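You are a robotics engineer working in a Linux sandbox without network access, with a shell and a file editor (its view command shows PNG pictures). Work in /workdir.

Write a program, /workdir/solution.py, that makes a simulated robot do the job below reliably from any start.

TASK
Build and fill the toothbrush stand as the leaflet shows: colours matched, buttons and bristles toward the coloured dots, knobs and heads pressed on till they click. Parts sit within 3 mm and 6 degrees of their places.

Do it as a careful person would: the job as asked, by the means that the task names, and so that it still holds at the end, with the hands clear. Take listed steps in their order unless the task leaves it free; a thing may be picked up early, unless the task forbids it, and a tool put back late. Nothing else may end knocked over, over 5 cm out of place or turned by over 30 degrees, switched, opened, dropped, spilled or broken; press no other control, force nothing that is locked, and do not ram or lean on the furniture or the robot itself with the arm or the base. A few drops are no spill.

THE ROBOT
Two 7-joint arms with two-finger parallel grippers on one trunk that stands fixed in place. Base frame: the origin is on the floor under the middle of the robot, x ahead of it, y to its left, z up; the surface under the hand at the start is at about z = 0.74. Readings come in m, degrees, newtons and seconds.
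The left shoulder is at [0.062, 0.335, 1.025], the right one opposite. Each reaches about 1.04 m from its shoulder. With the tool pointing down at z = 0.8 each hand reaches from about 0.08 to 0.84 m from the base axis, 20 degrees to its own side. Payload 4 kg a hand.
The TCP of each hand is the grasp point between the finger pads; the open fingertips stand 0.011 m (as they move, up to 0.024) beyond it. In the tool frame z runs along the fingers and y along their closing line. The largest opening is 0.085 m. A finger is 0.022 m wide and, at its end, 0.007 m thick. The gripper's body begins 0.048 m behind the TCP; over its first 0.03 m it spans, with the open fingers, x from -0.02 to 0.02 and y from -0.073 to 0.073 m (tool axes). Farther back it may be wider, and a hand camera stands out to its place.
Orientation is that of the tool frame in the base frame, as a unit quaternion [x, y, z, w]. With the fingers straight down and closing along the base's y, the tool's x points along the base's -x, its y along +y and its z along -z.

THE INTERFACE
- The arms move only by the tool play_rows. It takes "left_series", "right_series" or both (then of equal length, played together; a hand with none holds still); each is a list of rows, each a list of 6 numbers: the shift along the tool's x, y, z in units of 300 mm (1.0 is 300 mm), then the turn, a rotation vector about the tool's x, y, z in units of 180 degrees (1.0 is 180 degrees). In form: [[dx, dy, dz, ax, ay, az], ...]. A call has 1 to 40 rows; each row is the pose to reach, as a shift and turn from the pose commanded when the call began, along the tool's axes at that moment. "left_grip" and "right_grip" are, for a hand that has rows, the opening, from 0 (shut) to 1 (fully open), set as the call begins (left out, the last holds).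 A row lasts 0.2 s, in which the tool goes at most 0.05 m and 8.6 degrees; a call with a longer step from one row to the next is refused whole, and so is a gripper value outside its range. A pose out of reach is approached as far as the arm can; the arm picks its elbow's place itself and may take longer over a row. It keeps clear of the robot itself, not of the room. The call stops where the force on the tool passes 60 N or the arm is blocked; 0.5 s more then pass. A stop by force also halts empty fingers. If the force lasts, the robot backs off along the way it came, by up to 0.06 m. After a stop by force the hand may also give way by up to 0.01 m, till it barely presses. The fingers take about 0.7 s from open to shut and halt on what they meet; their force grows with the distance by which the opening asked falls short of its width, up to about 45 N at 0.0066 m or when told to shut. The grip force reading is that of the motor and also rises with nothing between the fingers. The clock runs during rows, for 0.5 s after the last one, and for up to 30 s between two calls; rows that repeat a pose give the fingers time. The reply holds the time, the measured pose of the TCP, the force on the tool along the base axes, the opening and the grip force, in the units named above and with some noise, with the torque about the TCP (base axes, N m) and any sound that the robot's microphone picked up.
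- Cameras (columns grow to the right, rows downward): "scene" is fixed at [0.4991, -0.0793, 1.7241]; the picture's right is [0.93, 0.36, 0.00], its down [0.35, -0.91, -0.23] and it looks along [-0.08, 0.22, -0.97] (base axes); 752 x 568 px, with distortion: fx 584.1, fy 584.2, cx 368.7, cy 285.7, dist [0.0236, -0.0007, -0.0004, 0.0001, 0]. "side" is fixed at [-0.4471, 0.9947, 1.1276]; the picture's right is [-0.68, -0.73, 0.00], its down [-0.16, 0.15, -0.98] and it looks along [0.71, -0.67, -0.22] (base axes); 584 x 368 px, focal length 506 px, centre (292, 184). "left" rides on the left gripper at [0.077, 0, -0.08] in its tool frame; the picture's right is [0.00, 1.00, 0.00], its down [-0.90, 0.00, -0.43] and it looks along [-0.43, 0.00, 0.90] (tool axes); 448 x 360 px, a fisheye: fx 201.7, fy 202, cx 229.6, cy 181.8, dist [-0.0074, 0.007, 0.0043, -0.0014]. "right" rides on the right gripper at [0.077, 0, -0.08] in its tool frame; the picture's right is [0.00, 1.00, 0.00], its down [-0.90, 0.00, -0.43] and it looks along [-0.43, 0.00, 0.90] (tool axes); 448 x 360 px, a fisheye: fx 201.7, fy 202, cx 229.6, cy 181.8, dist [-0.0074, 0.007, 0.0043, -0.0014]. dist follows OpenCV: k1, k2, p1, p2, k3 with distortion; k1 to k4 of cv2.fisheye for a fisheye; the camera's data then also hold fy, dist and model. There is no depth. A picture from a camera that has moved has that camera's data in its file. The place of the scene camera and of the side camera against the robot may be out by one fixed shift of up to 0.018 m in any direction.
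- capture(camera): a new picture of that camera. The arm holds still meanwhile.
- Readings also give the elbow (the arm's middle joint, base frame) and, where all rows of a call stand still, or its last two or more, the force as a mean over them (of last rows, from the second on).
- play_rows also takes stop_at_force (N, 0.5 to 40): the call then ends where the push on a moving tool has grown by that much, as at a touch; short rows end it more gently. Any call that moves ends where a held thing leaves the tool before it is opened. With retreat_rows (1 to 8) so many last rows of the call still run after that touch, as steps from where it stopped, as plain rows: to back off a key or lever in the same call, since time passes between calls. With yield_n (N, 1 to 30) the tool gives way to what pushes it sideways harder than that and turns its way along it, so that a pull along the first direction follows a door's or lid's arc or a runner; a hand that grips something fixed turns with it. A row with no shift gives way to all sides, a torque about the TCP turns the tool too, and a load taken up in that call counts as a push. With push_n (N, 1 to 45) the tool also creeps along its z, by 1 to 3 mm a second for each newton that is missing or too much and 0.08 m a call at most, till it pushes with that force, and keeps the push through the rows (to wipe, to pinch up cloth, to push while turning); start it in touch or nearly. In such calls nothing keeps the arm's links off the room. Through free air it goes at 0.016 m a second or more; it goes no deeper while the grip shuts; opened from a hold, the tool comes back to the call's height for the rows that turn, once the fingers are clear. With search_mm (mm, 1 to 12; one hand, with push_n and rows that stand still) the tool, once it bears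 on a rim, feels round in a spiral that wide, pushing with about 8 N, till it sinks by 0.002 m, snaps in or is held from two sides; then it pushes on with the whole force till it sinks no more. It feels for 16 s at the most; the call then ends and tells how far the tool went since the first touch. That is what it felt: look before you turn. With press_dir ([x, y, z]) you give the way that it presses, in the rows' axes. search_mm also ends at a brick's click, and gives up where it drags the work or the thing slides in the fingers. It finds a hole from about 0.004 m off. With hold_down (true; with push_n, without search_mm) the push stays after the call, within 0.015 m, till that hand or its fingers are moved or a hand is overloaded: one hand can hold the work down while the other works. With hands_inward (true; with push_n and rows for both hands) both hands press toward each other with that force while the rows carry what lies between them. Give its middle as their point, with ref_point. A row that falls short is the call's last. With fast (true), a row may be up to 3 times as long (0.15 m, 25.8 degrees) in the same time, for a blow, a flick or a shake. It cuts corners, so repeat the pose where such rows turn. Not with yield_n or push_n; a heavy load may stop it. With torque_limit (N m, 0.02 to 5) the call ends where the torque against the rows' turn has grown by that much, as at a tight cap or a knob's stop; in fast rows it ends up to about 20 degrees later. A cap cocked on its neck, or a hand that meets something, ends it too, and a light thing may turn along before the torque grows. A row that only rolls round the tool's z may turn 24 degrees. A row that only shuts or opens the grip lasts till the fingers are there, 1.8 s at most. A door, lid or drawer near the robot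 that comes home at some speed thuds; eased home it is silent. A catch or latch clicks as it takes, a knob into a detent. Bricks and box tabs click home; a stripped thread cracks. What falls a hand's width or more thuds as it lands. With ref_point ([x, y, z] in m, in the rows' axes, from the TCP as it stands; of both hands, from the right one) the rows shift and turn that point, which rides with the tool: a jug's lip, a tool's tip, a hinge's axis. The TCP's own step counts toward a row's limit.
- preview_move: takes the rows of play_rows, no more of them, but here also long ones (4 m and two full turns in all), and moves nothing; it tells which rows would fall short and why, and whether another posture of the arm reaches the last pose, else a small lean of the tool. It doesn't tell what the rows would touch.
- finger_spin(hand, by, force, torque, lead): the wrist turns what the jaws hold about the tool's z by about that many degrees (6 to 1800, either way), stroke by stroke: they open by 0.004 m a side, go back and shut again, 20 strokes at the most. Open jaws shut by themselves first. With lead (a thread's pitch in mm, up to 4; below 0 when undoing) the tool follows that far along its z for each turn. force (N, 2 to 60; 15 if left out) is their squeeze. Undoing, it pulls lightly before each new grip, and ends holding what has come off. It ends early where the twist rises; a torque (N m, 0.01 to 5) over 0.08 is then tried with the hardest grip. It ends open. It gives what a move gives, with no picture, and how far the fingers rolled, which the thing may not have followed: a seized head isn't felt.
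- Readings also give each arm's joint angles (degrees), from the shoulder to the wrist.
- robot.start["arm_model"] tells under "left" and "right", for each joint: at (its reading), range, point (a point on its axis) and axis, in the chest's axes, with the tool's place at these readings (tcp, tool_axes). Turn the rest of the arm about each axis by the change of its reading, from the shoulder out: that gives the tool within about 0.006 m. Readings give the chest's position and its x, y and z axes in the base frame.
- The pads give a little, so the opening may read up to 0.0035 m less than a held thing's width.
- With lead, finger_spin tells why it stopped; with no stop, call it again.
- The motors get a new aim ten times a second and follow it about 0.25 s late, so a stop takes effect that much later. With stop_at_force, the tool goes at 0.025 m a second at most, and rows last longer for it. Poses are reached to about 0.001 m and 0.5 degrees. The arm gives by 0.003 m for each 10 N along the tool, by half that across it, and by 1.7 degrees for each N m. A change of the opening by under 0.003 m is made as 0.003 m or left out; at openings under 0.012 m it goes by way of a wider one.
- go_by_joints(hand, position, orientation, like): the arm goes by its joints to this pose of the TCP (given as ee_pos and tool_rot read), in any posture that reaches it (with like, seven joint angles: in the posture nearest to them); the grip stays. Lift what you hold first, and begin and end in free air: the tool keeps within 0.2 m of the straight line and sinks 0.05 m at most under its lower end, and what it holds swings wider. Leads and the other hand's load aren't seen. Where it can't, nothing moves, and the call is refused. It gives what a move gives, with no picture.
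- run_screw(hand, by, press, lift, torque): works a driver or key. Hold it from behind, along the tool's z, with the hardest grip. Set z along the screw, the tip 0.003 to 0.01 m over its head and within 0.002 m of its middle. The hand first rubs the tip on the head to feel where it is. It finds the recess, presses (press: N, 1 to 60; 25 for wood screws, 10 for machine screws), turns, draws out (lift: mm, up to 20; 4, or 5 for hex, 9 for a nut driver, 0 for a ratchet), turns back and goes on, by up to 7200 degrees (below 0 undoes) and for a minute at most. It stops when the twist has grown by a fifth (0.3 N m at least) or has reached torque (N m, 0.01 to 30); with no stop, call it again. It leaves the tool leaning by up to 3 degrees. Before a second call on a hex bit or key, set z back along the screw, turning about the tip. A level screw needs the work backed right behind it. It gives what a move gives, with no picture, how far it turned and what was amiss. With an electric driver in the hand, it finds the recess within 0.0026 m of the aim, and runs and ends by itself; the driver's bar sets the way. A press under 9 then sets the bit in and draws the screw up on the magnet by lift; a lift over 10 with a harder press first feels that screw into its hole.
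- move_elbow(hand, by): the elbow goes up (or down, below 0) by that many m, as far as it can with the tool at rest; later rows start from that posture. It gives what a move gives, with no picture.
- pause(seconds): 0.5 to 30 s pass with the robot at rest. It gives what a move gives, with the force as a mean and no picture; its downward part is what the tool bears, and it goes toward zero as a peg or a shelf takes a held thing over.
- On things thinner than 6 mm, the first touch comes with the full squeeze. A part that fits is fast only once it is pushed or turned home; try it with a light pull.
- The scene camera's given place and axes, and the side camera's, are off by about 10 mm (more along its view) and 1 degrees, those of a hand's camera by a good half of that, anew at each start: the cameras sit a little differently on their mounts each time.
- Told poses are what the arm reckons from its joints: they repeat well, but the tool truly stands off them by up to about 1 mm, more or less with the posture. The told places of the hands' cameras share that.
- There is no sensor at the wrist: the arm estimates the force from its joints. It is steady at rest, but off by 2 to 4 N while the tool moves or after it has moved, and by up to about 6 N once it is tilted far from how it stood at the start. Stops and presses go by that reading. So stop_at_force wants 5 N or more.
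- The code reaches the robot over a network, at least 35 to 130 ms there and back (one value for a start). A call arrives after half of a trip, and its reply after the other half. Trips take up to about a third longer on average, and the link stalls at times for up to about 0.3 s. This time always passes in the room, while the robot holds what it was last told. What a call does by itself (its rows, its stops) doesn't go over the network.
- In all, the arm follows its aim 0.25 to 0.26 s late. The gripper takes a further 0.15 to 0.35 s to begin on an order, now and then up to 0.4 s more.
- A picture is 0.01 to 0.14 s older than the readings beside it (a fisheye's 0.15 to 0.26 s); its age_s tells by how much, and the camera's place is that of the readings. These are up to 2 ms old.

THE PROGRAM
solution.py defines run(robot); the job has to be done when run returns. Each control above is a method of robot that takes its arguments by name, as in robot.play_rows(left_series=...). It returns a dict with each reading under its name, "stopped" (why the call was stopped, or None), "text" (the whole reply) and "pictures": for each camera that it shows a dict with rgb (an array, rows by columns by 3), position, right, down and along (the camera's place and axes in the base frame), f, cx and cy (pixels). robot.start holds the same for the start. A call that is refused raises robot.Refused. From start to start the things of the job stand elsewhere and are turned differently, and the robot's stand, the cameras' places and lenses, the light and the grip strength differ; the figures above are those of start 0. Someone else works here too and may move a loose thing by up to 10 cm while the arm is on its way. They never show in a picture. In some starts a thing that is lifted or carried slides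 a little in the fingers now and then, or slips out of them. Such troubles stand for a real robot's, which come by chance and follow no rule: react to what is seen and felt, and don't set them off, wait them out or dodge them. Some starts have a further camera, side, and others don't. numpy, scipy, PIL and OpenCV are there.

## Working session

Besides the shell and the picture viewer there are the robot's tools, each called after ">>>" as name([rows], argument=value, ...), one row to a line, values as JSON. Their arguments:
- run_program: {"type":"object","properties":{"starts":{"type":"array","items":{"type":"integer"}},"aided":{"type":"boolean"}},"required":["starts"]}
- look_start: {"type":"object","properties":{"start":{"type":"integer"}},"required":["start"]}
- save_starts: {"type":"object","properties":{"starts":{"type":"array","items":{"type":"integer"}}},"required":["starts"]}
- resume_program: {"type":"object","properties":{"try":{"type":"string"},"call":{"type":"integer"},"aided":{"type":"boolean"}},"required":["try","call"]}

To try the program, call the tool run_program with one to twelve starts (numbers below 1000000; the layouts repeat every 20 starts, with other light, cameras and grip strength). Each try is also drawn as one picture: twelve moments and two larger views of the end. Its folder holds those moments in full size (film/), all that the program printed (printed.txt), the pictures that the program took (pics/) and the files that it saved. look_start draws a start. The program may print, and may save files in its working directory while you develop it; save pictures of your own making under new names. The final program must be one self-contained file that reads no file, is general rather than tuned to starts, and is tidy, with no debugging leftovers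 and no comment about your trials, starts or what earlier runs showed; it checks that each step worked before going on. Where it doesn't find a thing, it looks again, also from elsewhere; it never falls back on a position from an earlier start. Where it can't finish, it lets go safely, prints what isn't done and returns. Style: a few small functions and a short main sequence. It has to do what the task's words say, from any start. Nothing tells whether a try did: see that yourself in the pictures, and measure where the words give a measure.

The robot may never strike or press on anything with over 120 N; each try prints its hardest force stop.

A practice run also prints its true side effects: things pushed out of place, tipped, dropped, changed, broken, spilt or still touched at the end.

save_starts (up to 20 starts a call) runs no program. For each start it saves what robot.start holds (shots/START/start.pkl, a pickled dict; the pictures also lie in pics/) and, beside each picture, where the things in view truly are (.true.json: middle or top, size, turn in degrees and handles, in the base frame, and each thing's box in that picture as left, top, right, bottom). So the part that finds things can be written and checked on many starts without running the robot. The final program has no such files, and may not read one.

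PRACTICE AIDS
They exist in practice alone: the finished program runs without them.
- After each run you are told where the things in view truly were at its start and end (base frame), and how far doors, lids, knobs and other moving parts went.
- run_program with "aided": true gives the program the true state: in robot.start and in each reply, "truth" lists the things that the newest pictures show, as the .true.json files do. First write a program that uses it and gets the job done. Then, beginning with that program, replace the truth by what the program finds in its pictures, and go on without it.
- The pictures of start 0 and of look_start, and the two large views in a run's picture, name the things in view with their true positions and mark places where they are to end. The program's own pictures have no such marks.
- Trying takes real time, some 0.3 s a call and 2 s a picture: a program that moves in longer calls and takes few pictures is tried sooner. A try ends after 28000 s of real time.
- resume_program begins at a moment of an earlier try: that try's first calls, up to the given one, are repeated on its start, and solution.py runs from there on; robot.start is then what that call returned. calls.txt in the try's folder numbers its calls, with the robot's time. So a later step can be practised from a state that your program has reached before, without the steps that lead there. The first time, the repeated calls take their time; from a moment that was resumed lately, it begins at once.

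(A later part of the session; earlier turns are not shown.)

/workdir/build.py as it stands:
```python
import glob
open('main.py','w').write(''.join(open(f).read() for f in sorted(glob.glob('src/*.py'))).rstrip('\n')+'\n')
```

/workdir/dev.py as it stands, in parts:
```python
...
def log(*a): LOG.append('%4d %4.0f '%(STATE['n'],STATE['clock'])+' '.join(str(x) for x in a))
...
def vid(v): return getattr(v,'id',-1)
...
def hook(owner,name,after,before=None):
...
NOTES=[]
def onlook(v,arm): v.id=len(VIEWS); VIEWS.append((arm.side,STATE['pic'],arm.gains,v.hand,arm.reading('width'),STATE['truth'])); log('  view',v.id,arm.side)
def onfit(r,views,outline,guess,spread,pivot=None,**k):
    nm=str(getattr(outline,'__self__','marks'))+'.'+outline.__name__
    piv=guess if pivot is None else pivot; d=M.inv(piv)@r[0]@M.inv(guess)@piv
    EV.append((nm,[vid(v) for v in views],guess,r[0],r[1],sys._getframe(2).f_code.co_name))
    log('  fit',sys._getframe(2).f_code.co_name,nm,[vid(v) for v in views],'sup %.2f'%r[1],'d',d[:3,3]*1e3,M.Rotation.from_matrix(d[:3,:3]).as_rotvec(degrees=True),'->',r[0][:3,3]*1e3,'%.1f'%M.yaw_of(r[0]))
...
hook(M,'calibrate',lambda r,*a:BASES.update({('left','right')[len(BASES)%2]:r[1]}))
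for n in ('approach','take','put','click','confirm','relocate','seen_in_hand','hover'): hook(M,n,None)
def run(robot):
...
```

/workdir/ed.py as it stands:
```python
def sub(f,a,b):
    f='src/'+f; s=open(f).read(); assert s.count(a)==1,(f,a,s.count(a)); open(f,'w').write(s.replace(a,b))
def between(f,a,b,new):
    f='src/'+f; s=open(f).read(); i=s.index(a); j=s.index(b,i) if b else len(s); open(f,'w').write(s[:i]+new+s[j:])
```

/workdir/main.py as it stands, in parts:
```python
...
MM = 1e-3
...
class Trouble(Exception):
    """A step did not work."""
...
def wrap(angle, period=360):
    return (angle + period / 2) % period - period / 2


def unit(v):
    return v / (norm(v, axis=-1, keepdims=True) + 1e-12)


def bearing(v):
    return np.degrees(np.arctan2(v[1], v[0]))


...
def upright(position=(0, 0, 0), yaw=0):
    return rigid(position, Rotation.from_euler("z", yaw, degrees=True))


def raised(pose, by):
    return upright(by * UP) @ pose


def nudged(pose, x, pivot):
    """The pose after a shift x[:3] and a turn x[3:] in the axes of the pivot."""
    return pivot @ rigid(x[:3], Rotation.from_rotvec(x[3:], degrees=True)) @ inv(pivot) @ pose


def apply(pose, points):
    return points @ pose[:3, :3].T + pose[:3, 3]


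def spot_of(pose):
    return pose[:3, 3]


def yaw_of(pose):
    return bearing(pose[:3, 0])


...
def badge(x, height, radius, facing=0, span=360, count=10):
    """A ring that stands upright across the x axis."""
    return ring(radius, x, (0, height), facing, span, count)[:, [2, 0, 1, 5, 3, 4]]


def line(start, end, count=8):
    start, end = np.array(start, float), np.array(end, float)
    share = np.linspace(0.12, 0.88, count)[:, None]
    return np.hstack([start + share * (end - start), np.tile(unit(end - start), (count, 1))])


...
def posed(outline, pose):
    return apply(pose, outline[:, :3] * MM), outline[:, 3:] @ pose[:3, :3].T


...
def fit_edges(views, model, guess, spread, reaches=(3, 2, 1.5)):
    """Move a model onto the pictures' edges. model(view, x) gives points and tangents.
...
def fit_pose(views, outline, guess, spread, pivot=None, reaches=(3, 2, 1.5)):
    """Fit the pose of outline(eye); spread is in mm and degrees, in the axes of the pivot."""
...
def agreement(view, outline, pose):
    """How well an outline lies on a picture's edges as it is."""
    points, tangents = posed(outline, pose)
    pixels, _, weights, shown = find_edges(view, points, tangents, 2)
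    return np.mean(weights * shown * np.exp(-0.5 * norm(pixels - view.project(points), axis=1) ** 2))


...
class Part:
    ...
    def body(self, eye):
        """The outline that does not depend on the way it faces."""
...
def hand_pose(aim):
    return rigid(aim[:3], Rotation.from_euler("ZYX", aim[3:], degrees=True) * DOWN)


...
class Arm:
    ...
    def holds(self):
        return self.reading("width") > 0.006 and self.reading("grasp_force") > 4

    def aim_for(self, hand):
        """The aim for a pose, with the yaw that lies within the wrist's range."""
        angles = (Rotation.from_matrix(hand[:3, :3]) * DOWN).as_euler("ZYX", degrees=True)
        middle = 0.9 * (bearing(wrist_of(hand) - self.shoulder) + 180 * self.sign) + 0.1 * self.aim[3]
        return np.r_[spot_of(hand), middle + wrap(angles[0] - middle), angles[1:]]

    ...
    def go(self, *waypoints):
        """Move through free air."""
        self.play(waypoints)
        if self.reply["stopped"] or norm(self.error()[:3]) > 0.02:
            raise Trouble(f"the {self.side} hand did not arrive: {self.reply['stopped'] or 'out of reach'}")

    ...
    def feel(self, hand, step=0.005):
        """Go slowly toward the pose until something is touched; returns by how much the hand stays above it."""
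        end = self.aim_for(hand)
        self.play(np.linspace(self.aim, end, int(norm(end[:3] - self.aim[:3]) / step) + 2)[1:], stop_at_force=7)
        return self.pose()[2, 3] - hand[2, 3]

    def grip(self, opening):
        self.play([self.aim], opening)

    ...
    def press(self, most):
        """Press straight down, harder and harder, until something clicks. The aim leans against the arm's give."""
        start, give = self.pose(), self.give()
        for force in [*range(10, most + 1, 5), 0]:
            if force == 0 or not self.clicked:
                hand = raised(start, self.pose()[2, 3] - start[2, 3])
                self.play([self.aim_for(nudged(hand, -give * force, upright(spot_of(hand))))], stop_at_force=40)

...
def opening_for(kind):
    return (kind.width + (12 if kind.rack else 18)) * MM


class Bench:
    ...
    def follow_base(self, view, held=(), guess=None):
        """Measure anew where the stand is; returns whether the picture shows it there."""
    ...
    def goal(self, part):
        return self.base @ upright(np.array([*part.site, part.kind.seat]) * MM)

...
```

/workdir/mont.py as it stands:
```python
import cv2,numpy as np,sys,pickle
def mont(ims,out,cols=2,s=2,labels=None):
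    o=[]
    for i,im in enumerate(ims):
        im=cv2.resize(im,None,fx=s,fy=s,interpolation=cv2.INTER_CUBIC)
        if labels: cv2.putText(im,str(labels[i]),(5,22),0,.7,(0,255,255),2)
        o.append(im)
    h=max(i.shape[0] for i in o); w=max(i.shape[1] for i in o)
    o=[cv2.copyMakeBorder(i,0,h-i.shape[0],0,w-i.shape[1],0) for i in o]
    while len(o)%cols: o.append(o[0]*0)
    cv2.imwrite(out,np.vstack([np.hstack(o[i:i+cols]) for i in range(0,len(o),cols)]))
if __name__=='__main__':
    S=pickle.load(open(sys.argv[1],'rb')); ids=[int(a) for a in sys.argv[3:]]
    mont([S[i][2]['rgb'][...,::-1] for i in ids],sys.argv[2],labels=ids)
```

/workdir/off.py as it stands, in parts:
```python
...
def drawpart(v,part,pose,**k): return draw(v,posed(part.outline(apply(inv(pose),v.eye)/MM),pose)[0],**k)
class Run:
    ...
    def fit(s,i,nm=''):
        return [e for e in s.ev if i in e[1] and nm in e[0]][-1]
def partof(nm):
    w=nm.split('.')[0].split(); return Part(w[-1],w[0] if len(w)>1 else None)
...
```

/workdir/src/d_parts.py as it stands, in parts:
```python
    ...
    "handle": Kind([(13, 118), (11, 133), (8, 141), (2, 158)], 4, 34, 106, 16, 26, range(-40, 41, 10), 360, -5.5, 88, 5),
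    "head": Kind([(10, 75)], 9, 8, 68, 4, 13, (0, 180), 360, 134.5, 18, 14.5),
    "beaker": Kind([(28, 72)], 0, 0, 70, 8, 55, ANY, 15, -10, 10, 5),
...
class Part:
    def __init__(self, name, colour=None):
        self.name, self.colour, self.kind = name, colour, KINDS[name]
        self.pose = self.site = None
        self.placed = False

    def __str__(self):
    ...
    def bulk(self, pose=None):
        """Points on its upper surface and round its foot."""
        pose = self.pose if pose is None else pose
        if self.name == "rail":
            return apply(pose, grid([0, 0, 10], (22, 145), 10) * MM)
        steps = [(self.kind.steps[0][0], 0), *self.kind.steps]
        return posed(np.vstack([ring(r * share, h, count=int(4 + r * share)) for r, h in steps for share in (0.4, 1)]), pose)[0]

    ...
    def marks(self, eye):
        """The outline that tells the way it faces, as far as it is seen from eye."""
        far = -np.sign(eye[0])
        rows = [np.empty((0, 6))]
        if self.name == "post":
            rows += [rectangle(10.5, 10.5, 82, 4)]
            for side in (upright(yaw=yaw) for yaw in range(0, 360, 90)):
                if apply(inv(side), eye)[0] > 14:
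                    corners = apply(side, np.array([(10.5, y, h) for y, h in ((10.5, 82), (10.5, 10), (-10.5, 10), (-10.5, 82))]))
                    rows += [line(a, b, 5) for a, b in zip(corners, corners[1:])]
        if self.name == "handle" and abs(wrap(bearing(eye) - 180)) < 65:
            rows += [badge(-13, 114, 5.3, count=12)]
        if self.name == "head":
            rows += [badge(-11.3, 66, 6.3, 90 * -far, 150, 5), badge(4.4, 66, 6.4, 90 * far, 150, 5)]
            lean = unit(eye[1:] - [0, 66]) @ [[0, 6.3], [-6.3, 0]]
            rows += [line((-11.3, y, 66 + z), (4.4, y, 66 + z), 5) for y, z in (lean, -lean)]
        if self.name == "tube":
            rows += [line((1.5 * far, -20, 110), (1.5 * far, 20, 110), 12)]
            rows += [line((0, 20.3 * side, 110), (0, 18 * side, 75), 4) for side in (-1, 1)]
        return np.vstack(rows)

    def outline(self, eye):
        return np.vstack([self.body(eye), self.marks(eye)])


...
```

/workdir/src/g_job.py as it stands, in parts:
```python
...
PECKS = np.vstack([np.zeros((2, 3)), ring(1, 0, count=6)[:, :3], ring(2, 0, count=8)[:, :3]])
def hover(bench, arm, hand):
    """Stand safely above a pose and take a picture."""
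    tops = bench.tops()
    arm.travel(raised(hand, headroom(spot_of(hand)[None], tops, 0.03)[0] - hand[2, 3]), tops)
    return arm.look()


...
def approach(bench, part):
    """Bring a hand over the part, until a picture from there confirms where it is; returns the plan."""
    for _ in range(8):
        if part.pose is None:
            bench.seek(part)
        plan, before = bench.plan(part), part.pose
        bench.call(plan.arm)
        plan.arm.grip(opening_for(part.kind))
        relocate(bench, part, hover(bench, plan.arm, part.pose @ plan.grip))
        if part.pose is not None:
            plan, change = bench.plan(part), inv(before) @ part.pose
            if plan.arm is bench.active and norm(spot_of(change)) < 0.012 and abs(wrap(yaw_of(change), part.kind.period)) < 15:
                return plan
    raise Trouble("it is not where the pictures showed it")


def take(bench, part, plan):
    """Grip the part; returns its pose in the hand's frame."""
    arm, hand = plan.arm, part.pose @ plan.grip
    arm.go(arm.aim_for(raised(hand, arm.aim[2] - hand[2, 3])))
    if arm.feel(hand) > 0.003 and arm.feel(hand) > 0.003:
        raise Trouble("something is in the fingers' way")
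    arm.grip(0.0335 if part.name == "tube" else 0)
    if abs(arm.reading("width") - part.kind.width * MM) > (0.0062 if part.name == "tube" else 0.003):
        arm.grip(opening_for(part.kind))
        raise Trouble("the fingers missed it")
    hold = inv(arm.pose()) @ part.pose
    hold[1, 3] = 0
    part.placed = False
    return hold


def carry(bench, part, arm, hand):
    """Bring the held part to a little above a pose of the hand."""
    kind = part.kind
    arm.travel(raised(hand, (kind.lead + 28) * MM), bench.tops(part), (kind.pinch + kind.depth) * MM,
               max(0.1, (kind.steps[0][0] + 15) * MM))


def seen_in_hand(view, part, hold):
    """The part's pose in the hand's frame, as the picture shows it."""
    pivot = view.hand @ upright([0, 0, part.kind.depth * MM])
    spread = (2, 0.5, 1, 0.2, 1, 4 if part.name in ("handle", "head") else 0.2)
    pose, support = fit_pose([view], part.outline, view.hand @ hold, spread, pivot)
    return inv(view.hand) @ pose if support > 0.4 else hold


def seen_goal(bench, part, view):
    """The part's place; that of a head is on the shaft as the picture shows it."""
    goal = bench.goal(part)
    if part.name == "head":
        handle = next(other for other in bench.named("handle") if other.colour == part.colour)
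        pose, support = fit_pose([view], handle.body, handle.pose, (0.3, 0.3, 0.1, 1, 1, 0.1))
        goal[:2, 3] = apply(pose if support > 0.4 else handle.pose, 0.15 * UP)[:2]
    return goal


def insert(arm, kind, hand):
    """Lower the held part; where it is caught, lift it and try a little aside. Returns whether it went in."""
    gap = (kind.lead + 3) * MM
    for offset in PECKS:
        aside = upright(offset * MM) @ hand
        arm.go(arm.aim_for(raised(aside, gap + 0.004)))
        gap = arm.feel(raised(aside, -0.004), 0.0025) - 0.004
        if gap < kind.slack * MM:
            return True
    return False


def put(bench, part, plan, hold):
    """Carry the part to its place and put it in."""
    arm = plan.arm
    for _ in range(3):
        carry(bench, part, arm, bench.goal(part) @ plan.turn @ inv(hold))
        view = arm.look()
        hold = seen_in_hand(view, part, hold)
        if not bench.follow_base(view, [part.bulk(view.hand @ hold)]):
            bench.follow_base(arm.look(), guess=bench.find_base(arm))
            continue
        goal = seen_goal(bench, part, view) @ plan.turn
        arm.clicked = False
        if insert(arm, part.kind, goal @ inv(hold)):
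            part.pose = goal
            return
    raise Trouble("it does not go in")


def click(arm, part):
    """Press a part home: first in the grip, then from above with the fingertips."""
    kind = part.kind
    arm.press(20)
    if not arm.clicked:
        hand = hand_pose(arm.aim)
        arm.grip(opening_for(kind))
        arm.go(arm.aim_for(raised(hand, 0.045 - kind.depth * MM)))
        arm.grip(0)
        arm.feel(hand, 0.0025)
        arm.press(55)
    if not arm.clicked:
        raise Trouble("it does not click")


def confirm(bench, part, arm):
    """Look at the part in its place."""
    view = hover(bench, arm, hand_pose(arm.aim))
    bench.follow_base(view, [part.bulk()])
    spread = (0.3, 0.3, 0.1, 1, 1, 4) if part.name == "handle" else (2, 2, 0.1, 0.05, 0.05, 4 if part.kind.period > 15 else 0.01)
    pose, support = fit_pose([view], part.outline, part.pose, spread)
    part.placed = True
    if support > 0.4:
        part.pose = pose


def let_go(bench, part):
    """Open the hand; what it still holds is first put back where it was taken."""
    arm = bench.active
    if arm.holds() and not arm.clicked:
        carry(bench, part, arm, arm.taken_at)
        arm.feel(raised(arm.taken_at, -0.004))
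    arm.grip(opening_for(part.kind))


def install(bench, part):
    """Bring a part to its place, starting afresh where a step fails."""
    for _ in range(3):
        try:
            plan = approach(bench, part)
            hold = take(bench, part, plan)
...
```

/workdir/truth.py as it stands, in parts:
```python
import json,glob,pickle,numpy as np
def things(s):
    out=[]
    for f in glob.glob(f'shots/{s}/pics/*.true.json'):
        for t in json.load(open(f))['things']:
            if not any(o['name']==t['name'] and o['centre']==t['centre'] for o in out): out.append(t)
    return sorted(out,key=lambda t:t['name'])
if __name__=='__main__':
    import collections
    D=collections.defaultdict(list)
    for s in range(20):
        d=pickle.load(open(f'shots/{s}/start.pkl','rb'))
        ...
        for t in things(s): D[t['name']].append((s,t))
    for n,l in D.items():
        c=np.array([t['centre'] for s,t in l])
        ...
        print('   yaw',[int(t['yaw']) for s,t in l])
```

View /workdir/runs/019_start3/film.png

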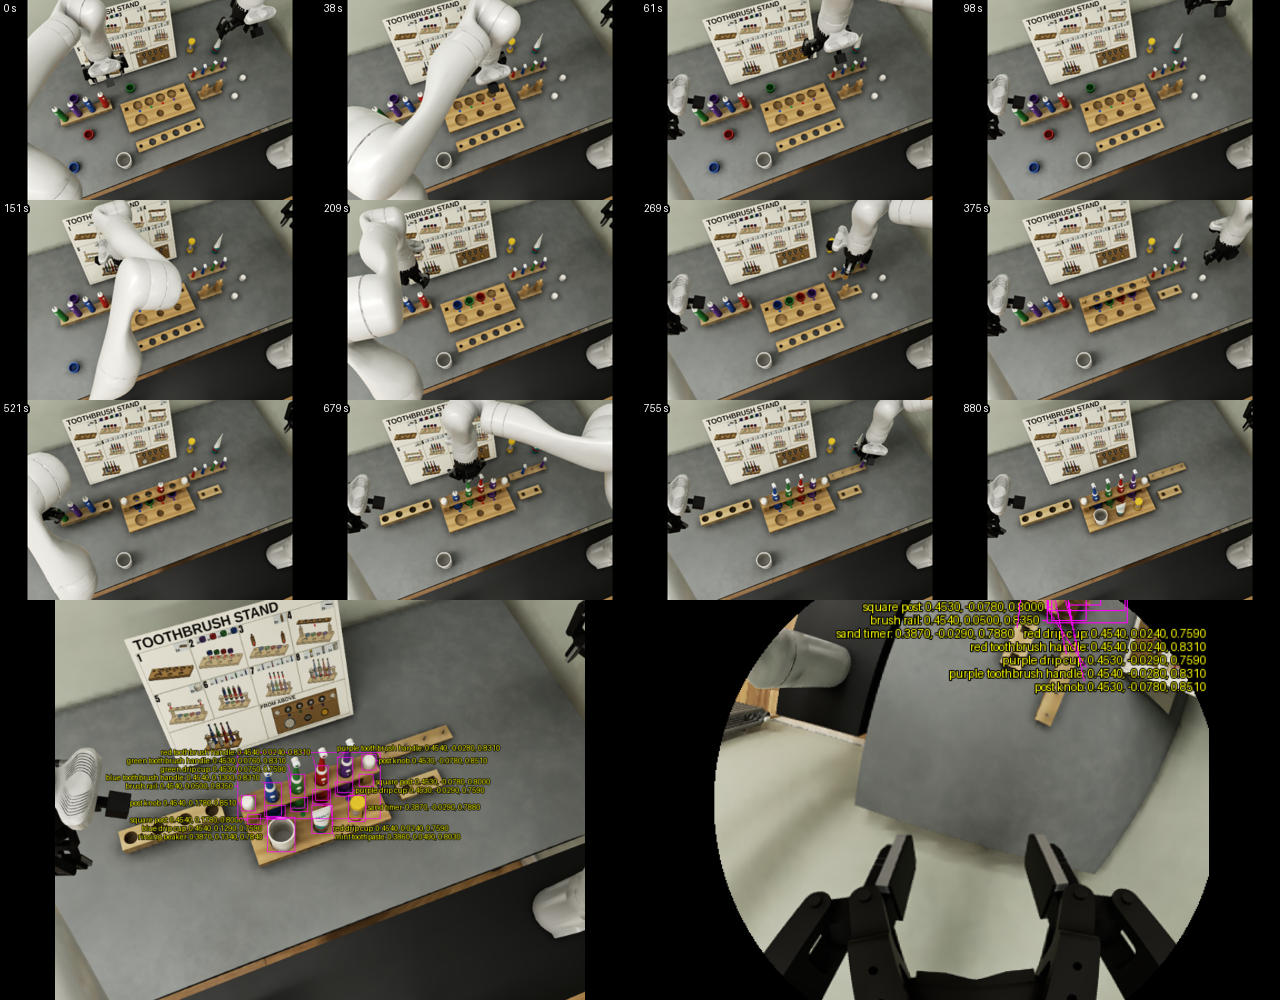

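```bash
cd /workdir; ./lg 019_start3 255 560 | grep -v " view\|grip': 0.[1-9]\|go_b\|marks.<\| plan " | sed 's/q347 \[[^]]*\]//; s/stop_at_force/saf/; s/\[.stopped in row [0-9]* ([a-z]* hand): TOUCH.\]/TOUCH/' | awk '/=====/{k++} k==1||k==5||k==6||k>=9' | cut -c1-150
```

```text
 285 453 ===== red handle [500.4 255.4 745.5][29.3 0. 0. ]
 301 482 l play {'saf': 7} [500.1 256. 866.5] F [ 1.7 -0.3 0.1] w38.3 g0  
 301 482 gap -0.1
 302 484 l play {'left_grip': 0.0} [500.1 255.9 866.7] F [ 1.7 -0.4 0.8] w26.1 g49  
 305 488 fit seen_in_hand red handle.outline [54] sup 0.91 d [-0.3 -0.7 0.1] [0. 0.8 1.7] -> [453.6 21.5 868.6] -1.7
 307 494 l play {'saf': 7} [454. 24.2 920.1] F [ 1.3 -0.1 -0.1] w26.1 g49  
 308 498 l play {'saf': 7} [454.2 24. 874.6] F [0.9 0.3 5.2] w26.1 g49  
 308 498 gap 3.5
 312 502 fit confirm red handle.outline [55] sup 0.82 d [ 0.1 -0. 0. ] [-0.2 0.5 -6.9] -> [454.1 24. 753. ] -7.2
 367 613 ===== red head [ 505.3 -152.5 750.6][ 3.2 0. -0. ]
 375 629 r play {'saf': 7} [ 506.3 -153.8 820.9] F [-1. 0.7 1.2] w24.8 g0  
 375 629 gap -0.1
 376 631 r play {'right_grip': 0.0} [ 506.2 -153.8 821. ] F [-1. 1. 1.6] w12.9 g49  
 379 635 fit seen_in_hand red head.outline [66] sup 0.94 d [ 0.5 0.4 -1.5] [0.2 1.4 0. ] -> [456.6 24.1 940.4] -0.4
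 379 635 fit seen_goal red handle.body [66] sup 0.79 d [-0.1 -0.1 0. ] [ 0.1 -0. -0. ] -> [453.6 23.5 752.7] -7.0
 381 638 r play {'saf': 7} [456.5 24.3 976.3] F [-0.4 1.4 0.4] w12.5 g49  TOUCH
 381 638 gap 17.2
 382 639 r play {'saf': 40} [455.9 23.6 975.3] F [ 1.8 1.1 10.1] w12.5 g49  
 383 639 r play {'saf': 40} [454.8 22.4 970.4] F [ 0.7 0.8 11.7] w12.5 g49  
 384 640 r play {'saf': 40} [455.2 22.8 968.4] F [ 0.9 1.6 22. ] w12.5 g48  
 385 641 r play {'saf': 40} [456.1 23.7 969.1] F [ 1.5 -0.9 2.3] w12.5 g49  
 388 645 r play {'right_grip': 0.0} [ 456.1 22.9 1009.6] F [-1.7 0.8 -2.2] w0.0 g39  
 389 647 r play {'saf': 7} [457. 24. 994.4] F [ 0.2 -0.6 2.4] w0.0 g40  TOUCH
 389 647 gap 26.0
 390 648 r play {'saf': 40} [455.5 23.4 994. ] F [-0.4 -0.7 10.6] w0.0 g39  
 391 649 r play {'saf': 40} [455.9 23.1 993.8] F [-0.3 -0.8 16. ] w0.0 g39  
 392 649 r play {'saf': 40} [455.5 23. 993.6] F [ 0.1 -0.8 20.6] w0.0 g39  
 393 650 r play {'saf': 40} [455.1 22.4 989.2] F [-0.4 -1.5 22.3] w0.0 g38  ['heard: snap']
 394 651 r play {'saf': 40} [457.1 23.7 990. ] F [-0.8 -1.2 3. ] w0.0 g39  
 398 655 fit confirm red head.outline [67] sup 0.78 d [-0.1 -0.4 0. ] [ 0. -0. 2.1] -> [454.9 23.1 892.6] 2.1
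 398 655 ===== green head [ 505.8 -249.1 750.6][20.2 0. 0. ]
 404 664 r play {'saf': 7} [ 506.5 -248.9 822.2] F [-0.8 -0.2 1.6] w24.8 g0  
 404 664 gap -0.4
 405 666 r play {'right_grip': 0.0} [ 506.6 -248.9 822.5] F [-0.8 -0.3 1.6] w12.5 g49  
 408 671 fit seen_in_hand green head.outline [69] sup 0.93 d [ 0.2 0.7 -0.9] [0.1 1.5 0.1] -> [455.7 75.3 939.4] -0.0
 408 671 fit seen_goal green handle.body [69] sup 0.69 d [ 0. -0.3 0. ] [ 0.1 -0.1 -0. ] -> [454.6 74.8 752.8] -1.4
 410 674 r play {'saf': 7} [455.8 75.3 978.1] F [-1.4 -0.6 1.5] w12.5 g49  TOUCH
 410 674 gap 18.5
 412 676 r play {'saf': 7} [456.3 75.1 978.5] F [-0.2 0.7 0.5] w12.5 g48  TOUCH
 412 676 gap 18.9
 414 679 r play {'saf': 7} [454.7 74.2 978.1] F [ 0.5 -0.8 0. ] w12.5 g48  TOUCH
 414 679 gap 18.5
 416 681 r play {'saf': 7} [455.8 74.3 978. ] F [-1.2 -0.9 -0.8] w12.5 g49  TOUCH
 416 681 gap 18.4
 417 682 r play {'saf': 40} [454.3 72.7 977.3] F [-0.3 0.5 9.8] w12.5 g49  
 418 683 r play {'saf': 40} [454. 72.1 971.4] F [0.5 0.7 7.8] w12.5 g49  
 419 684 r play {'saf': 40} [453.8 72.4 970.6] F [ 0.3 0.2 20.8] w12.5 g49  
 420 685 r play {'saf': 40} [454.6 73.7 970.7] F [-0.1 -0.1 1.4] w12.5 g49  
 423 689 r play {'right_grip': 0.0} [ 454.8 73.7 1011.6] F [-0.6 0.9 -0.8] w0.0 g39  
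 424 691 r play {'saf': 7} [456. 74.7 994.7] F [-1. -0.1 1.2] w0.0 g39  TOUCH
 424 691 gap 24.1
 425 692 r play {'saf': 40} [454.5 73.6 994.1] F [-0.1 1. 10.4] w0.0 g39  
 426 693 r play {'saf': 40} [454.9 73.5 993.9] F [-0.1 0.3 16.9] w0.0 g39  
 427 694 r play {'saf': 40} [454.7 72.9 993.5] F [-0.4 0. 22.6] w0.0 g39  
 428 695 r play {'saf': 40} [454.7 73.1 993. ] F [ 0.4 0.6 29.2] w0.0 g39  
 429 695 r play {'saf': 40} [454.7 72.7 992.9] F [ 1.2 1. 34. ] w0.0 g39  
 430 696 r play {'saf': 40} [453.4 72. 988.9] F [ 1.3 0.2 34.1] w0.0 g39  ['heard: snap']
 431 698 r play {'saf': 40} [455.1 73.8 989.7] F [-0.1 0.8 1.1] w0.0 g39  
 435 701 fit confirm green head.outline [70] sup 0.75 d [-0.9 1. 0. ] [0. 0. 1.4] -> [454.2 75.2 892.6] 1.4
 493 779 ===== beaker [247.1 250.1 741.7][-0. 0. 0.]
 501 793 l play {'saf': 7} [248.7 248.6 818.2] F [ 2.3 -0.8 0.4] w73.6 g0  
 501 793 gap -0.0
 502 795 l play {'left_grip': 0.0} [248.6 248.7 818.4] F [ 1.9 -0.6 -0.1] w54.8 g48  
 506 804 fit seen_in_hand beaker.outline [78] sup 0.90 d [-1.4 0.4 0.5] [ 0. -0.3 -0. ] -> [388.5 134.9 786.3] -149.7
 508 808 l play {'saf': 7} [385.1 134.3 826.7] F [-0.1 0.2 1.5] w54.8 g49  TOUCH
 508 808 gap 4.1
 512 812 fit confirm beaker.outline [79] sup 0.92 d [0.4 0.4 0. ] [ 0. 0. -0.] -> [388. 134.3 748.4] -150.2
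 512 812 ===== timer [ 640.7 -198. 741.7][ 0. -0. -0.]
 520 825 r play {'saf': 7} [ 642. -197.4 876.3] F [ 0.5 -0.8 0.3] w47.9 g0  
 521 828 r play {'saf': 7} [ 642.3 -197.8 812.5] F [ 1. -1.5 2.4] w47.9 g0  
 521 828 gap 0.7
 522 830 r play {'right_grip': 0.0} [ 642.3 -197.7 812.6] F [ 1.2 -1.4 2.6] w29.0 g49  
 526 838 fit seen_in_hand timer.outline [81] sup 0.86 d [ 0.5 -1. 0.3] [ 0.3 -1.1 -0.1] -> [388.1 -31. 786.6] 74.9
 528 842 r play {'saf': 7} [387.6 -29.3 820.6] F [ 0.1 -1.8 1.5] w29.0 g48  TOUCH
 528 842 gap 4.9
 532 846 fit confirm timer.outline [82] sup 0.94 d [-0.4 0.2 0. ] [-0. 0. -0.] -> [387.2 -29.8 748.4] 75.1
 532 846 ===== tube [ 595.4 -309.8 741.7][-140.7 0. -0. ]
 539 858 r play {'saf': 7} [ 592.8 -309.6 838.6] F [-0.3 -0.4 2. ] w58.4 g0  
 539 858 gap -0.1
 544 868 fit seen_in_hand tube.outline [84] sup 0.55 d [-2. -0.2 0.3] [ 0.1 0.4 -0. ] -> [388.3 50.5 787.1] -0.2
 546 872 r play {'saf': 7} [388. 49.7 846.9] F [-0.6 -0.3 1.4] w35.6 g8  TOUCH
 546 872 gap 4.0
 550 876 fit confirm tube.outline [85] sup 0.69 d [ 0.9 -1. 0. ] [ 0. 0. -0.4] -> [388.3 48.3 748.5] -0.2
```

```bash
cd /workdir && grep "fit confirm\|fit seen_in_hand" runs/019_start3/log.txt | sed 's/  */ /g' | cut -d' ' -f5- | grep "handle\|head\|post\|rail" | cut -c1-130; python off.py 019_start3 53 54 55 58 61 64 65 66 67 70 73 76
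```

```text
seen_in_hand post.outline [37] sup 0.87 d [0.9 0.9 0.3] [ 0.4 -0.2 -0. ] -> [455.2 -78.4 787.1] 0.3
confirm post.outline [38] sup 0.85 d [ 0.4 -0.8 0. ] [ 0. -0. -0.1] -> [453.3 -78.6 748.8] 0.0
seen_in_hand post.outline [40] sup 0.88 d [0.6 1. 1. ] [ 0.5 0.4 -0. ] -> [454.4 177.4 786.5] 0.3
confirm post.outline [41] sup 0.83 d [0.4 0.8 0. ] [ 0. 0. -0.6] -> [454.6 178.4 748.9] -0.8
seen_in_hand rail.outline [43] sup 0.73 d [0.9 0.6 0.6] [ 0. 0.3 -0.3] -> [454.6 50.9 880.7] -0.2
confirm rail.outline [44] sup 0.76 d [ 0.6 0.4 -0.1] [ 0. -0. 0.1] -> [454.5 50.7 830.8] -0.1
seen_in_hand red handle.outline [54] sup 0.91 d [-0.3 -0.7 0.1] [0. 0.8 1.7] -> [453.6 21.5 868.6] -1.7
confirm red handle.outline [55] sup 0.82 d [ 0.1 -0. 0. ] [-0.2 0.5 -6.9] -> [454.1 24. 753. ] -7.2
seen_in_hand green handle.outline [57] sup 0.78 d [-0.1 0.4 -0.4] [ 0. -0.1 -0.4] -> [453.9 76.2 869.4] 0.1
confirm green handle.outline [58] sup 0.80 d [ 0. -0.1 -0. ] [ 0.1 0.3 -1.4] -> [454. 75.9 752.8] -1.7
seen_in_hand blue handle.outline [60] sup 0.85 d [ 0.3 -0.5 0. ] [ 0. 0.8 -0.3] -> [452.4 126.8 868.7] 0.2
confirm blue handle.outline [61] sup 0.84 d [ 0.1 -0. 0. ] [-0.5 0.3 -0.5] -> [454.2 128.1 752.6] -0.6
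seen_in_hand purple handle.outline [63] sup 0.92 d [ 0.1 -0.1 1.1] [-0.1 0.2 1.8] -> [453.5 -28.1 867.5] -2.0
confirm purple handle.outline [64] sup 0.82 d [ 0.1 -0.2 0. ] [-0.1 0.4 0.8] -> [454. -27.7 752.5] 0.7
seen_in_hand red head.outline [66] sup 0.94 d [ 0.5 0.4 -1.5] [0.2 1.4 0. ] -> [456.6 24.1 940.4] -0.4
confirm red head.outline [67] sup 0.78 d [-0.1 -0.4 0. ] [ 0. -0. 2.1] -> [454.9 23.1 892.6] 2.1
seen_in_hand green head.outline [69] sup 0.93 d [ 0.2 0.7 -0.9] [0.1 1.5 0.1] -> [455.7 75.3 939.4] -0.0
confirm green head.outline [70] sup 0.75 d [-0.9 1. 0. ] [0. 0. 1.4] -> [454.2 75.2 892.6] 1.4
seen_in_hand blue head.outline [72] sup 1.00 d [-0.3 0. 0.7] [-0.1 1.3 -0.1] -> [453. 127.6 938.4] -0.1
confirm blue head.outline [73] sup 0.74 d [ 0.2 -0.3 0. ] [0. 0. 2.5] -> [455. 128.1 892.7] 2.7
seen_in_hand purple head.outline [75] sup 0.86 d [-0.2 -0.3 -0.3] [0.1 1. 1.3] -> [451.8 -28.9 939. ] -1.3
confirm purple head.outline [76] sup 0.84 d [ 0.1 -0.4 0. ] [0. 0. 1.9] -> [454.4 -28.4 892.8] 1.9
```

View /workdir/v/a.png

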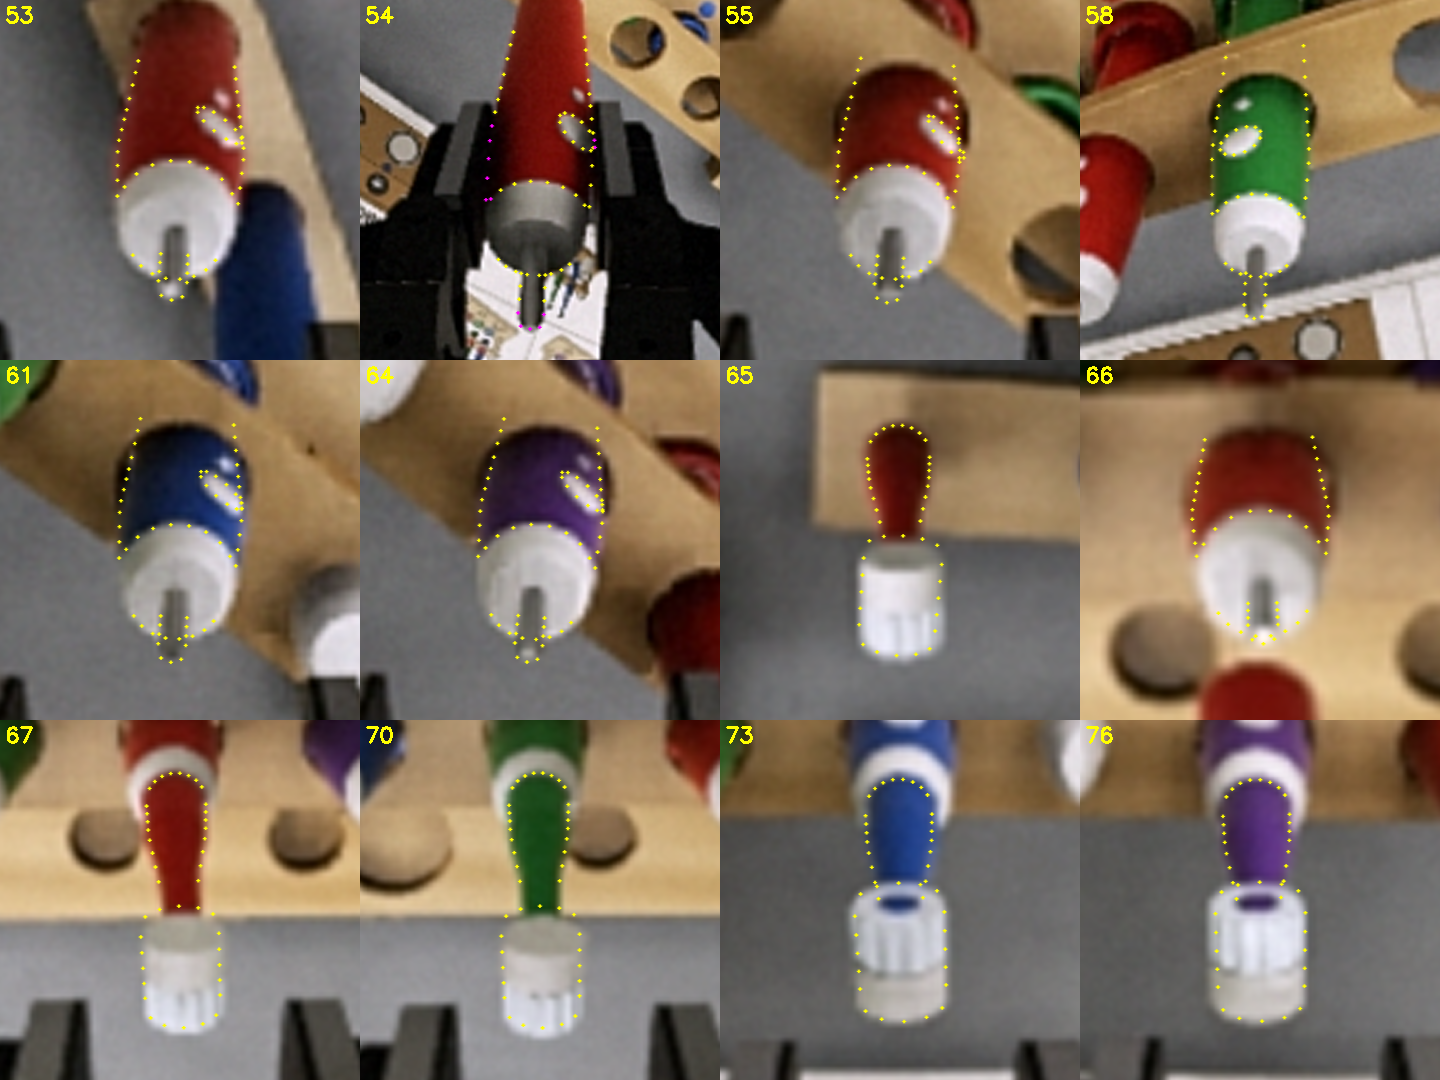

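```bash
cd /workdir && cat > t22.py <<'E'
from off import *
r=Run('019_start3')
print(r.v(55).truth[0] if isinstance(r.v(55).truth,list) else type(r.v(55).truth))
data=[]
for i in range(53,65):
    v=r.v(i); e=[e for e in r.ev if i in e[1] and 'handle.outline' in e[0]]; e=max(e,key=lambda e:e[4]); p=partof(e[0])
    t=[t for t in v.truth if t['name']==p.colour+' toothbrush handle']
    if not t: continue
    t=t[0]; pose=e[3]@upright(yaw=wrap(t['yaw']+90-yaw_of(e[3]))); data.append((v,pose))
    print(i,p,e[5],'fit %.1f true %.1f'%(yaw_of(e[3]),wrap(t['yaw']+90)),'off-axis %.0f'%wrap(bearing(apply(inv(pose),v.eye))-180),(e[3]@[0,0,.08,1])[:3]*1e3-np.array(t['centre'])*1e3)
for sel in (data[0::3],data[1::3],data[2::3],data):
    P={v:p for v,p in sel}
    x,s=fit_edges(list(P),lambda v,x:posed(badge(x[0],x[1],x[2],count=12),P[v]),[-13,114,5.3],[2,2,2],(2,1.5,1)); print(x,s)
E
python t22.py
```

```text
{'name': 'square post', 'centre': [0.454, 0.178, 0.8], 'size': [0.022, 0.022, 0.104], 'yaw': 180.0, 'tilt': 0, 'foot_top_z': [0.748, 0.852]}
53 red handle locate fit 33.2 true 30.0 off-axis 36 [0.67 0.41 0.6 ]
54 red handle seen_in_hand fit -1.7 true -3.0 off-axis 38 [ 0.67 -0.89  0.55]
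55 red handle confirm fit -7.2 true -2.0 off-axis 38 [0.95 0.16 1.98]
56 green handle locate fit -26.1 true -25.0 off-axis -19 [0.25 1.   0.43]
57 green handle seen_in_hand fit 0.1 true 1.0 off-axis -25 [-0.22  0.59  1.43]
58 green handle confirm fit -1.7 true 0.0 off-axis -24 [0.44 0.75 1.8 ]
59 blue handle locate fit 14.2 true 12.0 off-axis 36 [0.43 0.12 1.52]
60 blue handle seen_in_hand fit 0.2 true -2.0 off-axis 37 [ 0.35 -0.42  0.66]
61 blue handle confirm fit -0.6 true -3.0 off-axis 38 [ 0.6  -0.18  1.63]
62 purple handle locate fit -5.2 true -8.0 off-axis 39 [0.89 0.45 1.55]
63 purple handle seen_in_hand fit -2.0 true -3.0 off-axis 37 [0.66 0.18 0.5 ]
64 purple handle confirm fit 0.7 true -1.0 off-axis 36 [0.5  0.32 1.49]
[-12.19 113.02   5.31] 0.9583333333333334
[-12.41 113.31   5.03] 0.9574468085106383
[-12.41 113.51   5.42] 0.9583333333333334
[-12.39 113.28   5.19] 0.972027972027972
```

```bash
cd /workdir && cat >> t22.py <<'E'
x,s=fit_edges(list(P),lambda v,x:posed(badge(x[0],x[1],x[2],count=8),P[v]),[-12.6,100,2],[.5,3,1],(3,2,1.5,1)); print('dot',x,s)
for name,M_ in (('b',lambda e:badge(-12.4,113.4,5.2,count=12)),('b+d',lambda e:np.vstack([badge(-12.4,113.4,5.2,count=12),badge(*x,count=6)]))):
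  for rc in ((3,2,1.5),(2,1.5,1)):
    out=[]
    for v,pose in data:
        p=Part('handle'); o=[]
        for d in (-4,4): o.append(wrap(yaw_of(fit_pose([v],lambda e:np.vstack([p.body(e),M_(e)]),pose@upright(yaw=d),(.5,.5,1,.5,.5,4),reaches=rc)[0])-yaw_of(pose)))
        out.append('%.0f/%.0f'%tuple(o))
    print(name,rc,' '.join(out))
D=[]
for i in (65,66,67,68,69,70,71,72,73,74,75,76):
    e=max([e for e in r.ev if i in e[1] and 'head.outline' in e[0]],key=lambda e:e[4]); D.append((r.v(i),e[3]))
P=dict(D)
def mk_(v,x):
    eye=apply(inv(P[v]),v.eye)/MM; far=-np.sign(eye[0]); lean=unit(eye[1:]-[0,x[2]])@[[0,x[3]],[-x[3],0]]
    return posed(np.vstack([badge(x[0],x[2],x[3],90*-far,150,5),badge(x[1],x[2],x[3],90*far,150,5)]+[line((x[0],y,x[2]+z),(x[1],y,x[2]+z),5) for y,z in (lean,-lean)]),P[v])
print(fit_edges(list(P),mk_,[-11.3,4.4,66,6.3],[1,1,2,1],(2,1.5,1)))
E
python t22.py | tail -6
```

```text
dot [-12.7   99.81   0.08] 0.96875
b (3, 2, 1.5) 1/3 -1/-0 -1/1 -0/-0 -1/1 -1/-1 0/1 -1/1 -1/0 -1/3 -0/0 -1/-0
b (2, 1.5, 1) -1/3 -1/-0 -4/3 -1/-0 -1/1 -1/-1 0/2 -1/2 -2/0 -3/4 -1/-0 -1/0
b+d (3, 2, 1.5) 1/3 -1/-0 -1/-0 -0/-0 -3/1 -1/-1 0/1 -1/1 -1/-0 -0/3 -1/-0 -1/-0
b+d (2, 1.5, 1) -0/2 -1/-0 -2/-0 -0/-0 -3/1 -1/-1 -0/1 -1/1 -1/-0 -3/4 -1/-0 -2/0
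(array([-11.28,   4.26,  66.31,   6.46]), np.float64(0.840584219564031))
```

```bash
cd /workdir && python - <<'E'
from ed import *
sub('d_parts.py','badge(-13, 114, 5.3, count=12)','badge(-12.4, 113.5, 5.2, count=12)')
between('d_parts.py','''            rows += [badge(-11.3, 66''','''        if self.name == "tube"''','''            rows += [badge(-11.3, 66.3, 6.5, 90 * -far, 150, 5), badge(4.3, 66.3, 6.5, 90 * far, 150, 5)]
            lean = unit(eye[1:] - [0, 66.3]) @ [[0, 6.5], [-6.5, 0]]
            rows += [line((-11.3, y, 66.3 + z), (4.3, y, 66.3 + z), 5) for y, z in (lean, -lean)]
''')
sub('d_parts.py','134.5, 18, 14.5)','134.5, 18, 11)')
sub('d_parts.py','''        self.placed = False
''','''        self.placed, self.loose = False, name in ("knob", "head")
''')
between('g_job.py','def seen_in_hand','def seen_goal','''def seen_in_hand(view, part, hold):
    """The part's pose in the hand's frame, as the picture shows it; it may have slid between the pads."""
    def merit(slide):
        pose = nudged(view.hand @ hold, slide, pivot)
        return agreement(view, part.outline(apply(inv(pose), view.eye) / MM), pose)

    pivot = view.hand @ upright([0, 0, part.kind.depth * MM])
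    spread = (2, 0.5, 1, 0.2, 1, 4 if part.name in ("handle", "head") else 0.2)
    slides = [np.array([x * MM, 0, z * MM, 0, tilt, 0]) for x in range(-8, 9, 2) for z in range(-6, 13, 2) for tilt in range(-12, 13, 4)]
    fits = [fit_pose([view], part.outline, nudged(view.hand @ hold, slide, pivot), spread, pivot)
            for slide in [np.zeros(6), *sorted(slides, key=merit)[-3:]]]
    pose, support = max(fits, key=lambda fit: fit[1] + 0.12 * (fit is fits[0]))
    return inv(view.hand) @ pose if support > 0.4 else hold


''')
between('g_job.py','def insert','def put','''def insert(arm, part, hand):
    """Lower the held part; where it is caught, lift it and try a little aside. Returns whether it went in."""
    gap = (part.kind.lead + 3) * MM
    for offset in PECKS:
        aside = upright(offset * MM) @ hand
        arm.go(arm.aim_for(raised(aside, gap + 0.004)))
        arm.feel(raised(aside, -0.004), 0.0025)
        if part.loose:
            arm.press(20)
        gap = arm.pose()[2, 3] - hand[2, 3]
        if gap < part.kind.slack * MM or arm.clicked:
            return True
    return False


''')
sub('g_job.py','''        arm.clicked = False
        if insert(arm, part.kind,''','''        if insert(arm, part,''')
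between('g_job.py','def click','def run','''def click(arm, part):
    """Press a part home from above with the shut fingertips."""
    hand = hand_pose(arm.aim)
    arm.grip(opening_for(part.kind))
    arm.go(arm.aim_for(raised(hand, 0.045 - part.kind.depth * MM)))
    arm.grip(0)
    arm.feel(hand, 0.0025)
    arm.press(55)


def inspect(bench, part, arm):
    """Let go of the part and measure how it stands."""
    arm.grip(opening_for(part.kind))
    view = hover(bench, arm, hand_pose(arm.aim))
    bench.follow_base(view, [part.bulk()])
    spread = (0.5, 0.5, 0.1, 1, 1, 4) if part.name == "handle" else (2, 2, 0.1, 0.05, 0.05, 4 if part.kind.period > 15 else 0.01)
    part.pose, support = fit_pose([view], part.outline, part.pose, spread)
    if support < 0.4:
        raise Trouble("it is not seen in its place")


def sits(bench, part):
    """Whether the part is where the leaflet has it."""
    off = inv(bench.goal(part)) @ part.pose
    turn = abs(wrap(yaw_of(off), part.kind.period)) * (part.kind.period > 15)
    return not part.loose and norm(spot_of(off)[:2]) < 0.003 and abs(off[2, 3]) < 0.004 and turn < 5


def move(bench, part, plan):
    """Take the part and put it in its place; where that fails, it is set back."""
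    arm = plan.arm
    hold, source = take(bench, part, plan), arm.pose()
    arm.clicked = False
    try:
        put(bench, part, plan, hold)
    except Trouble:
        if arm.holds():
            carry(bench, part, arm, source)
            arm.feel(raised(source, -0.004))
        raise
    if part.loose and not arm.clicked:
        click(arm, part)
    part.loose &= not arm.clicked
    inspect(bench, part, arm)


def install(bench, part):
    """Bring a part to its place, starting afresh where a step fails."""
    for _ in range(4):
        try:
            plan = approach(bench, part)
            if not sits(bench, part):
                move(bench, part, plan)
            if sits(bench, part):
                part.placed = True
                return
            print(f"{part}: it does not sit right")
        except Trouble as trouble:
            print(f"{part}: {trouble}")
            bench.active.grip(opening_for(part.kind))
    raise Trouble(f"{part} is not in its place")


''')
sub('g_job.py','''    part.placed = False
''','')
sub('g_job.py','''        arm.grip(opening_for(part.kind))
        raise Trouble("the fingers missed it")''','''        raise Trouble("the fingers missed it")''')
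s=open('dev.py').read().replace("'confirm',","'inspect','move',")
s=s.replace("def onfit(r,views,outline,guess,spread,pivot=None,**k):","def onfit(r,views,outline,guess,spread,pivot=None,**k):\n    fr=sys._getframe(2)\n    if fr.f_code.co_name=='seen_in_hand' and fr.f_locals.get('slide') is not None and fr.f_locals['slide'].any(): return")
s=s.replace("for n in ('approach'","""def onhand(r,view,part,hold):
    d=r@M.inv(hold); piv=M.upright([0,0,part.kind.depth*1e-3]); d=M.inv(piv)@d@piv; a=M.Rotation.from_matrix(d[:3,:3]).as_rotvec(degrees=True)
    log('  inhand',d[:3,3]*1e3,a); EV.append((str(part)+'.outline',[vid(view)],view.hand@hold,view.hand@r,1,'inhand'))
    if M.norm(d[:3,3])>.003 or M.norm(a[:2])>3: NOTES.append('%s@%d:slid'%(part,STATE['n']))
hook(M,'seen_in_hand',onhand)
for n in ('approach'""")
open('dev.py','w').write(s)
E
cat > t22.py <<'E'
from off import *
r=Run('019_start3')
for e in r.ev:
    if e[5]!='seen_in_hand': continue
    v=r.v(e[1][0]); p=partof(e[0]); hold=inv(v.hand)@e[2]; piv=upright([0,0,p.kind.depth*MM]); out=[]
    t=time.time()
    for sl in ([0,0,0,0,0,0],[0,0,-.006,0,0,0],[.004,0,-.003,0,0,0],[0,0,0,0,8,0]):
        h=seen_in_hand(v,p,nudged(hold,np.array(sl),piv)); d=inv(piv)@h@inv(inv(v.hand)@e[3])@piv
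        foot=(spot_of(v.hand@h)-spot_of(e[3]))*1e3
        out.append('%5.1f %5.1f %5.1f|'%(norm(foot[:2]),foot[2],Rotation.from_matrix(d[:3,:3]).as_rotvec(degrees=True)[1]))
    print('%-14s'%p,' '.join(out),'%.1fs'%((time.time()-t)/4))
E
python t22.py; python -c "import dev"
```

```text
red cup          0.0   0.0   0.0|   0.5  -0.6  -0.2|   0.4   0.5   0.1|   0.5  -0.6  -0.2| 0.2s
green cup        0.0   0.0   0.0|   0.2  -0.3  -0.1|   0.4   0.6   0.2|   0.2  -0.3  -0.1| 0.2s
blue cup         0.0   0.0   0.0|   0.1   0.3  -0.0|   0.3   0.6   0.2|   0.8   0.5   1.7| 0.2s
purple cup       0.0  -0.0  -0.0|   0.0  -0.0  -0.0|   0.6   0.7   0.3|   1.0   0.8   1.5| 0.2s
post             0.0  -0.0   0.0|   2.5  -1.5  -6.7|   0.1   0.3  -0.2|   6.9   0.4   8.1| 0.4s
post             0.0   0.0  -0.0|   0.1  -0.3   0.1|   0.2  -0.7   0.3|   0.1  -0.3   0.1| 0.4s
rail             1.2  -1.4  -0.5|   1.2  -1.4  -0.5|   1.2  -1.4  -0.5|   1.2  -1.4  -0.5| 0.4s
knob             0.0  -0.0   0.0|   0.6   3.1 -11.9|   1.5   1.8  -0.5|   1.5   0.6   8.0| 0.3s
knob             0.0  -0.0  -0.0|   0.6  -0.1  -3.6|   0.8   1.4  -0.6|   1.1  -0.1   8.0| 0.3s
red handle       1.2   0.0   0.5|   1.0  -1.5   0.9|   1.0   2.6  -1.9|   9.0  -0.7   4.9| 0.5s
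green handle     0.5  -0.1  -0.1|   0.6   5.2  -1.0|   1.4   0.4   0.1|   8.5  -1.3   5.0| 0.5s
blue handle      1.0   0.1   0.3|   1.0   0.1   0.3|   1.0   0.6   0.1|   9.6  -1.0   5.0| 0.5s
purple handle    1.2   0.2   0.4|   1.2  -0.1   0.5|   1.0   0.8   0.1|   1.2  -0.1   0.5| 0.5s
red head         0.2  -0.5  -0.1|   0.3  -0.8  -1.5|   0.5   1.2  -2.3|   0.3  -0.8  -1.5| 0.4s
green head       0.3  -0.8  -0.0|   0.3   0.6  -0.5|   0.9   2.1  -2.3|   5.0  -0.4   5.0| 0.4s
blue head        0.1  -0.3  -0.0|   0.1   0.1  -0.3|   1.3   3.2  -2.1|   0.1   0.1  -0.3| 0.4s
purple head      0.3   0.3   0.1|   0.4  -1.1   0.3|   1.1   2.6  -1.9|   0.4  -1.1   0.3| 0.4s
beaker           0.0  -0.0   0.0|   0.1  -0.1  -0.0|   0.0   0.0  -0.0|   0.2  -0.2   0.0| 0.3s
timer            0.0  -0.0   0.0|   0.1  -0.8   2.1|   0.0  -0.0   0.0|   0.1  -0.8   2.1| 0.2s
tube             2.9  -8.5   3.1|   5.3   8.7  -8.5|  11.5  -4.5  -5.0|   2.9  -8.5   3.1| 0.3s
```

```bash
cd /workdir && cat > t22.py <<'E'
from off import *
r=Run('019_start3'); ims=[]
for i in (83,84,85):
    v=r.v(i); e=[e for e in r.ev if i in e[1] and 'tube.outline' in e[0]][-1]
    v.rgb=255*(np.clip(v.rgb,0,255)/255)**.7
    ims.append(drawpart(v,Part('tube'),e[2 if i==84 else 3],n=420,pad=20))
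mont(ims,'v/a.png',cols=3,s=1,labels=['83','84','85'])
E
python t22.py
```

```text
(no output)
```

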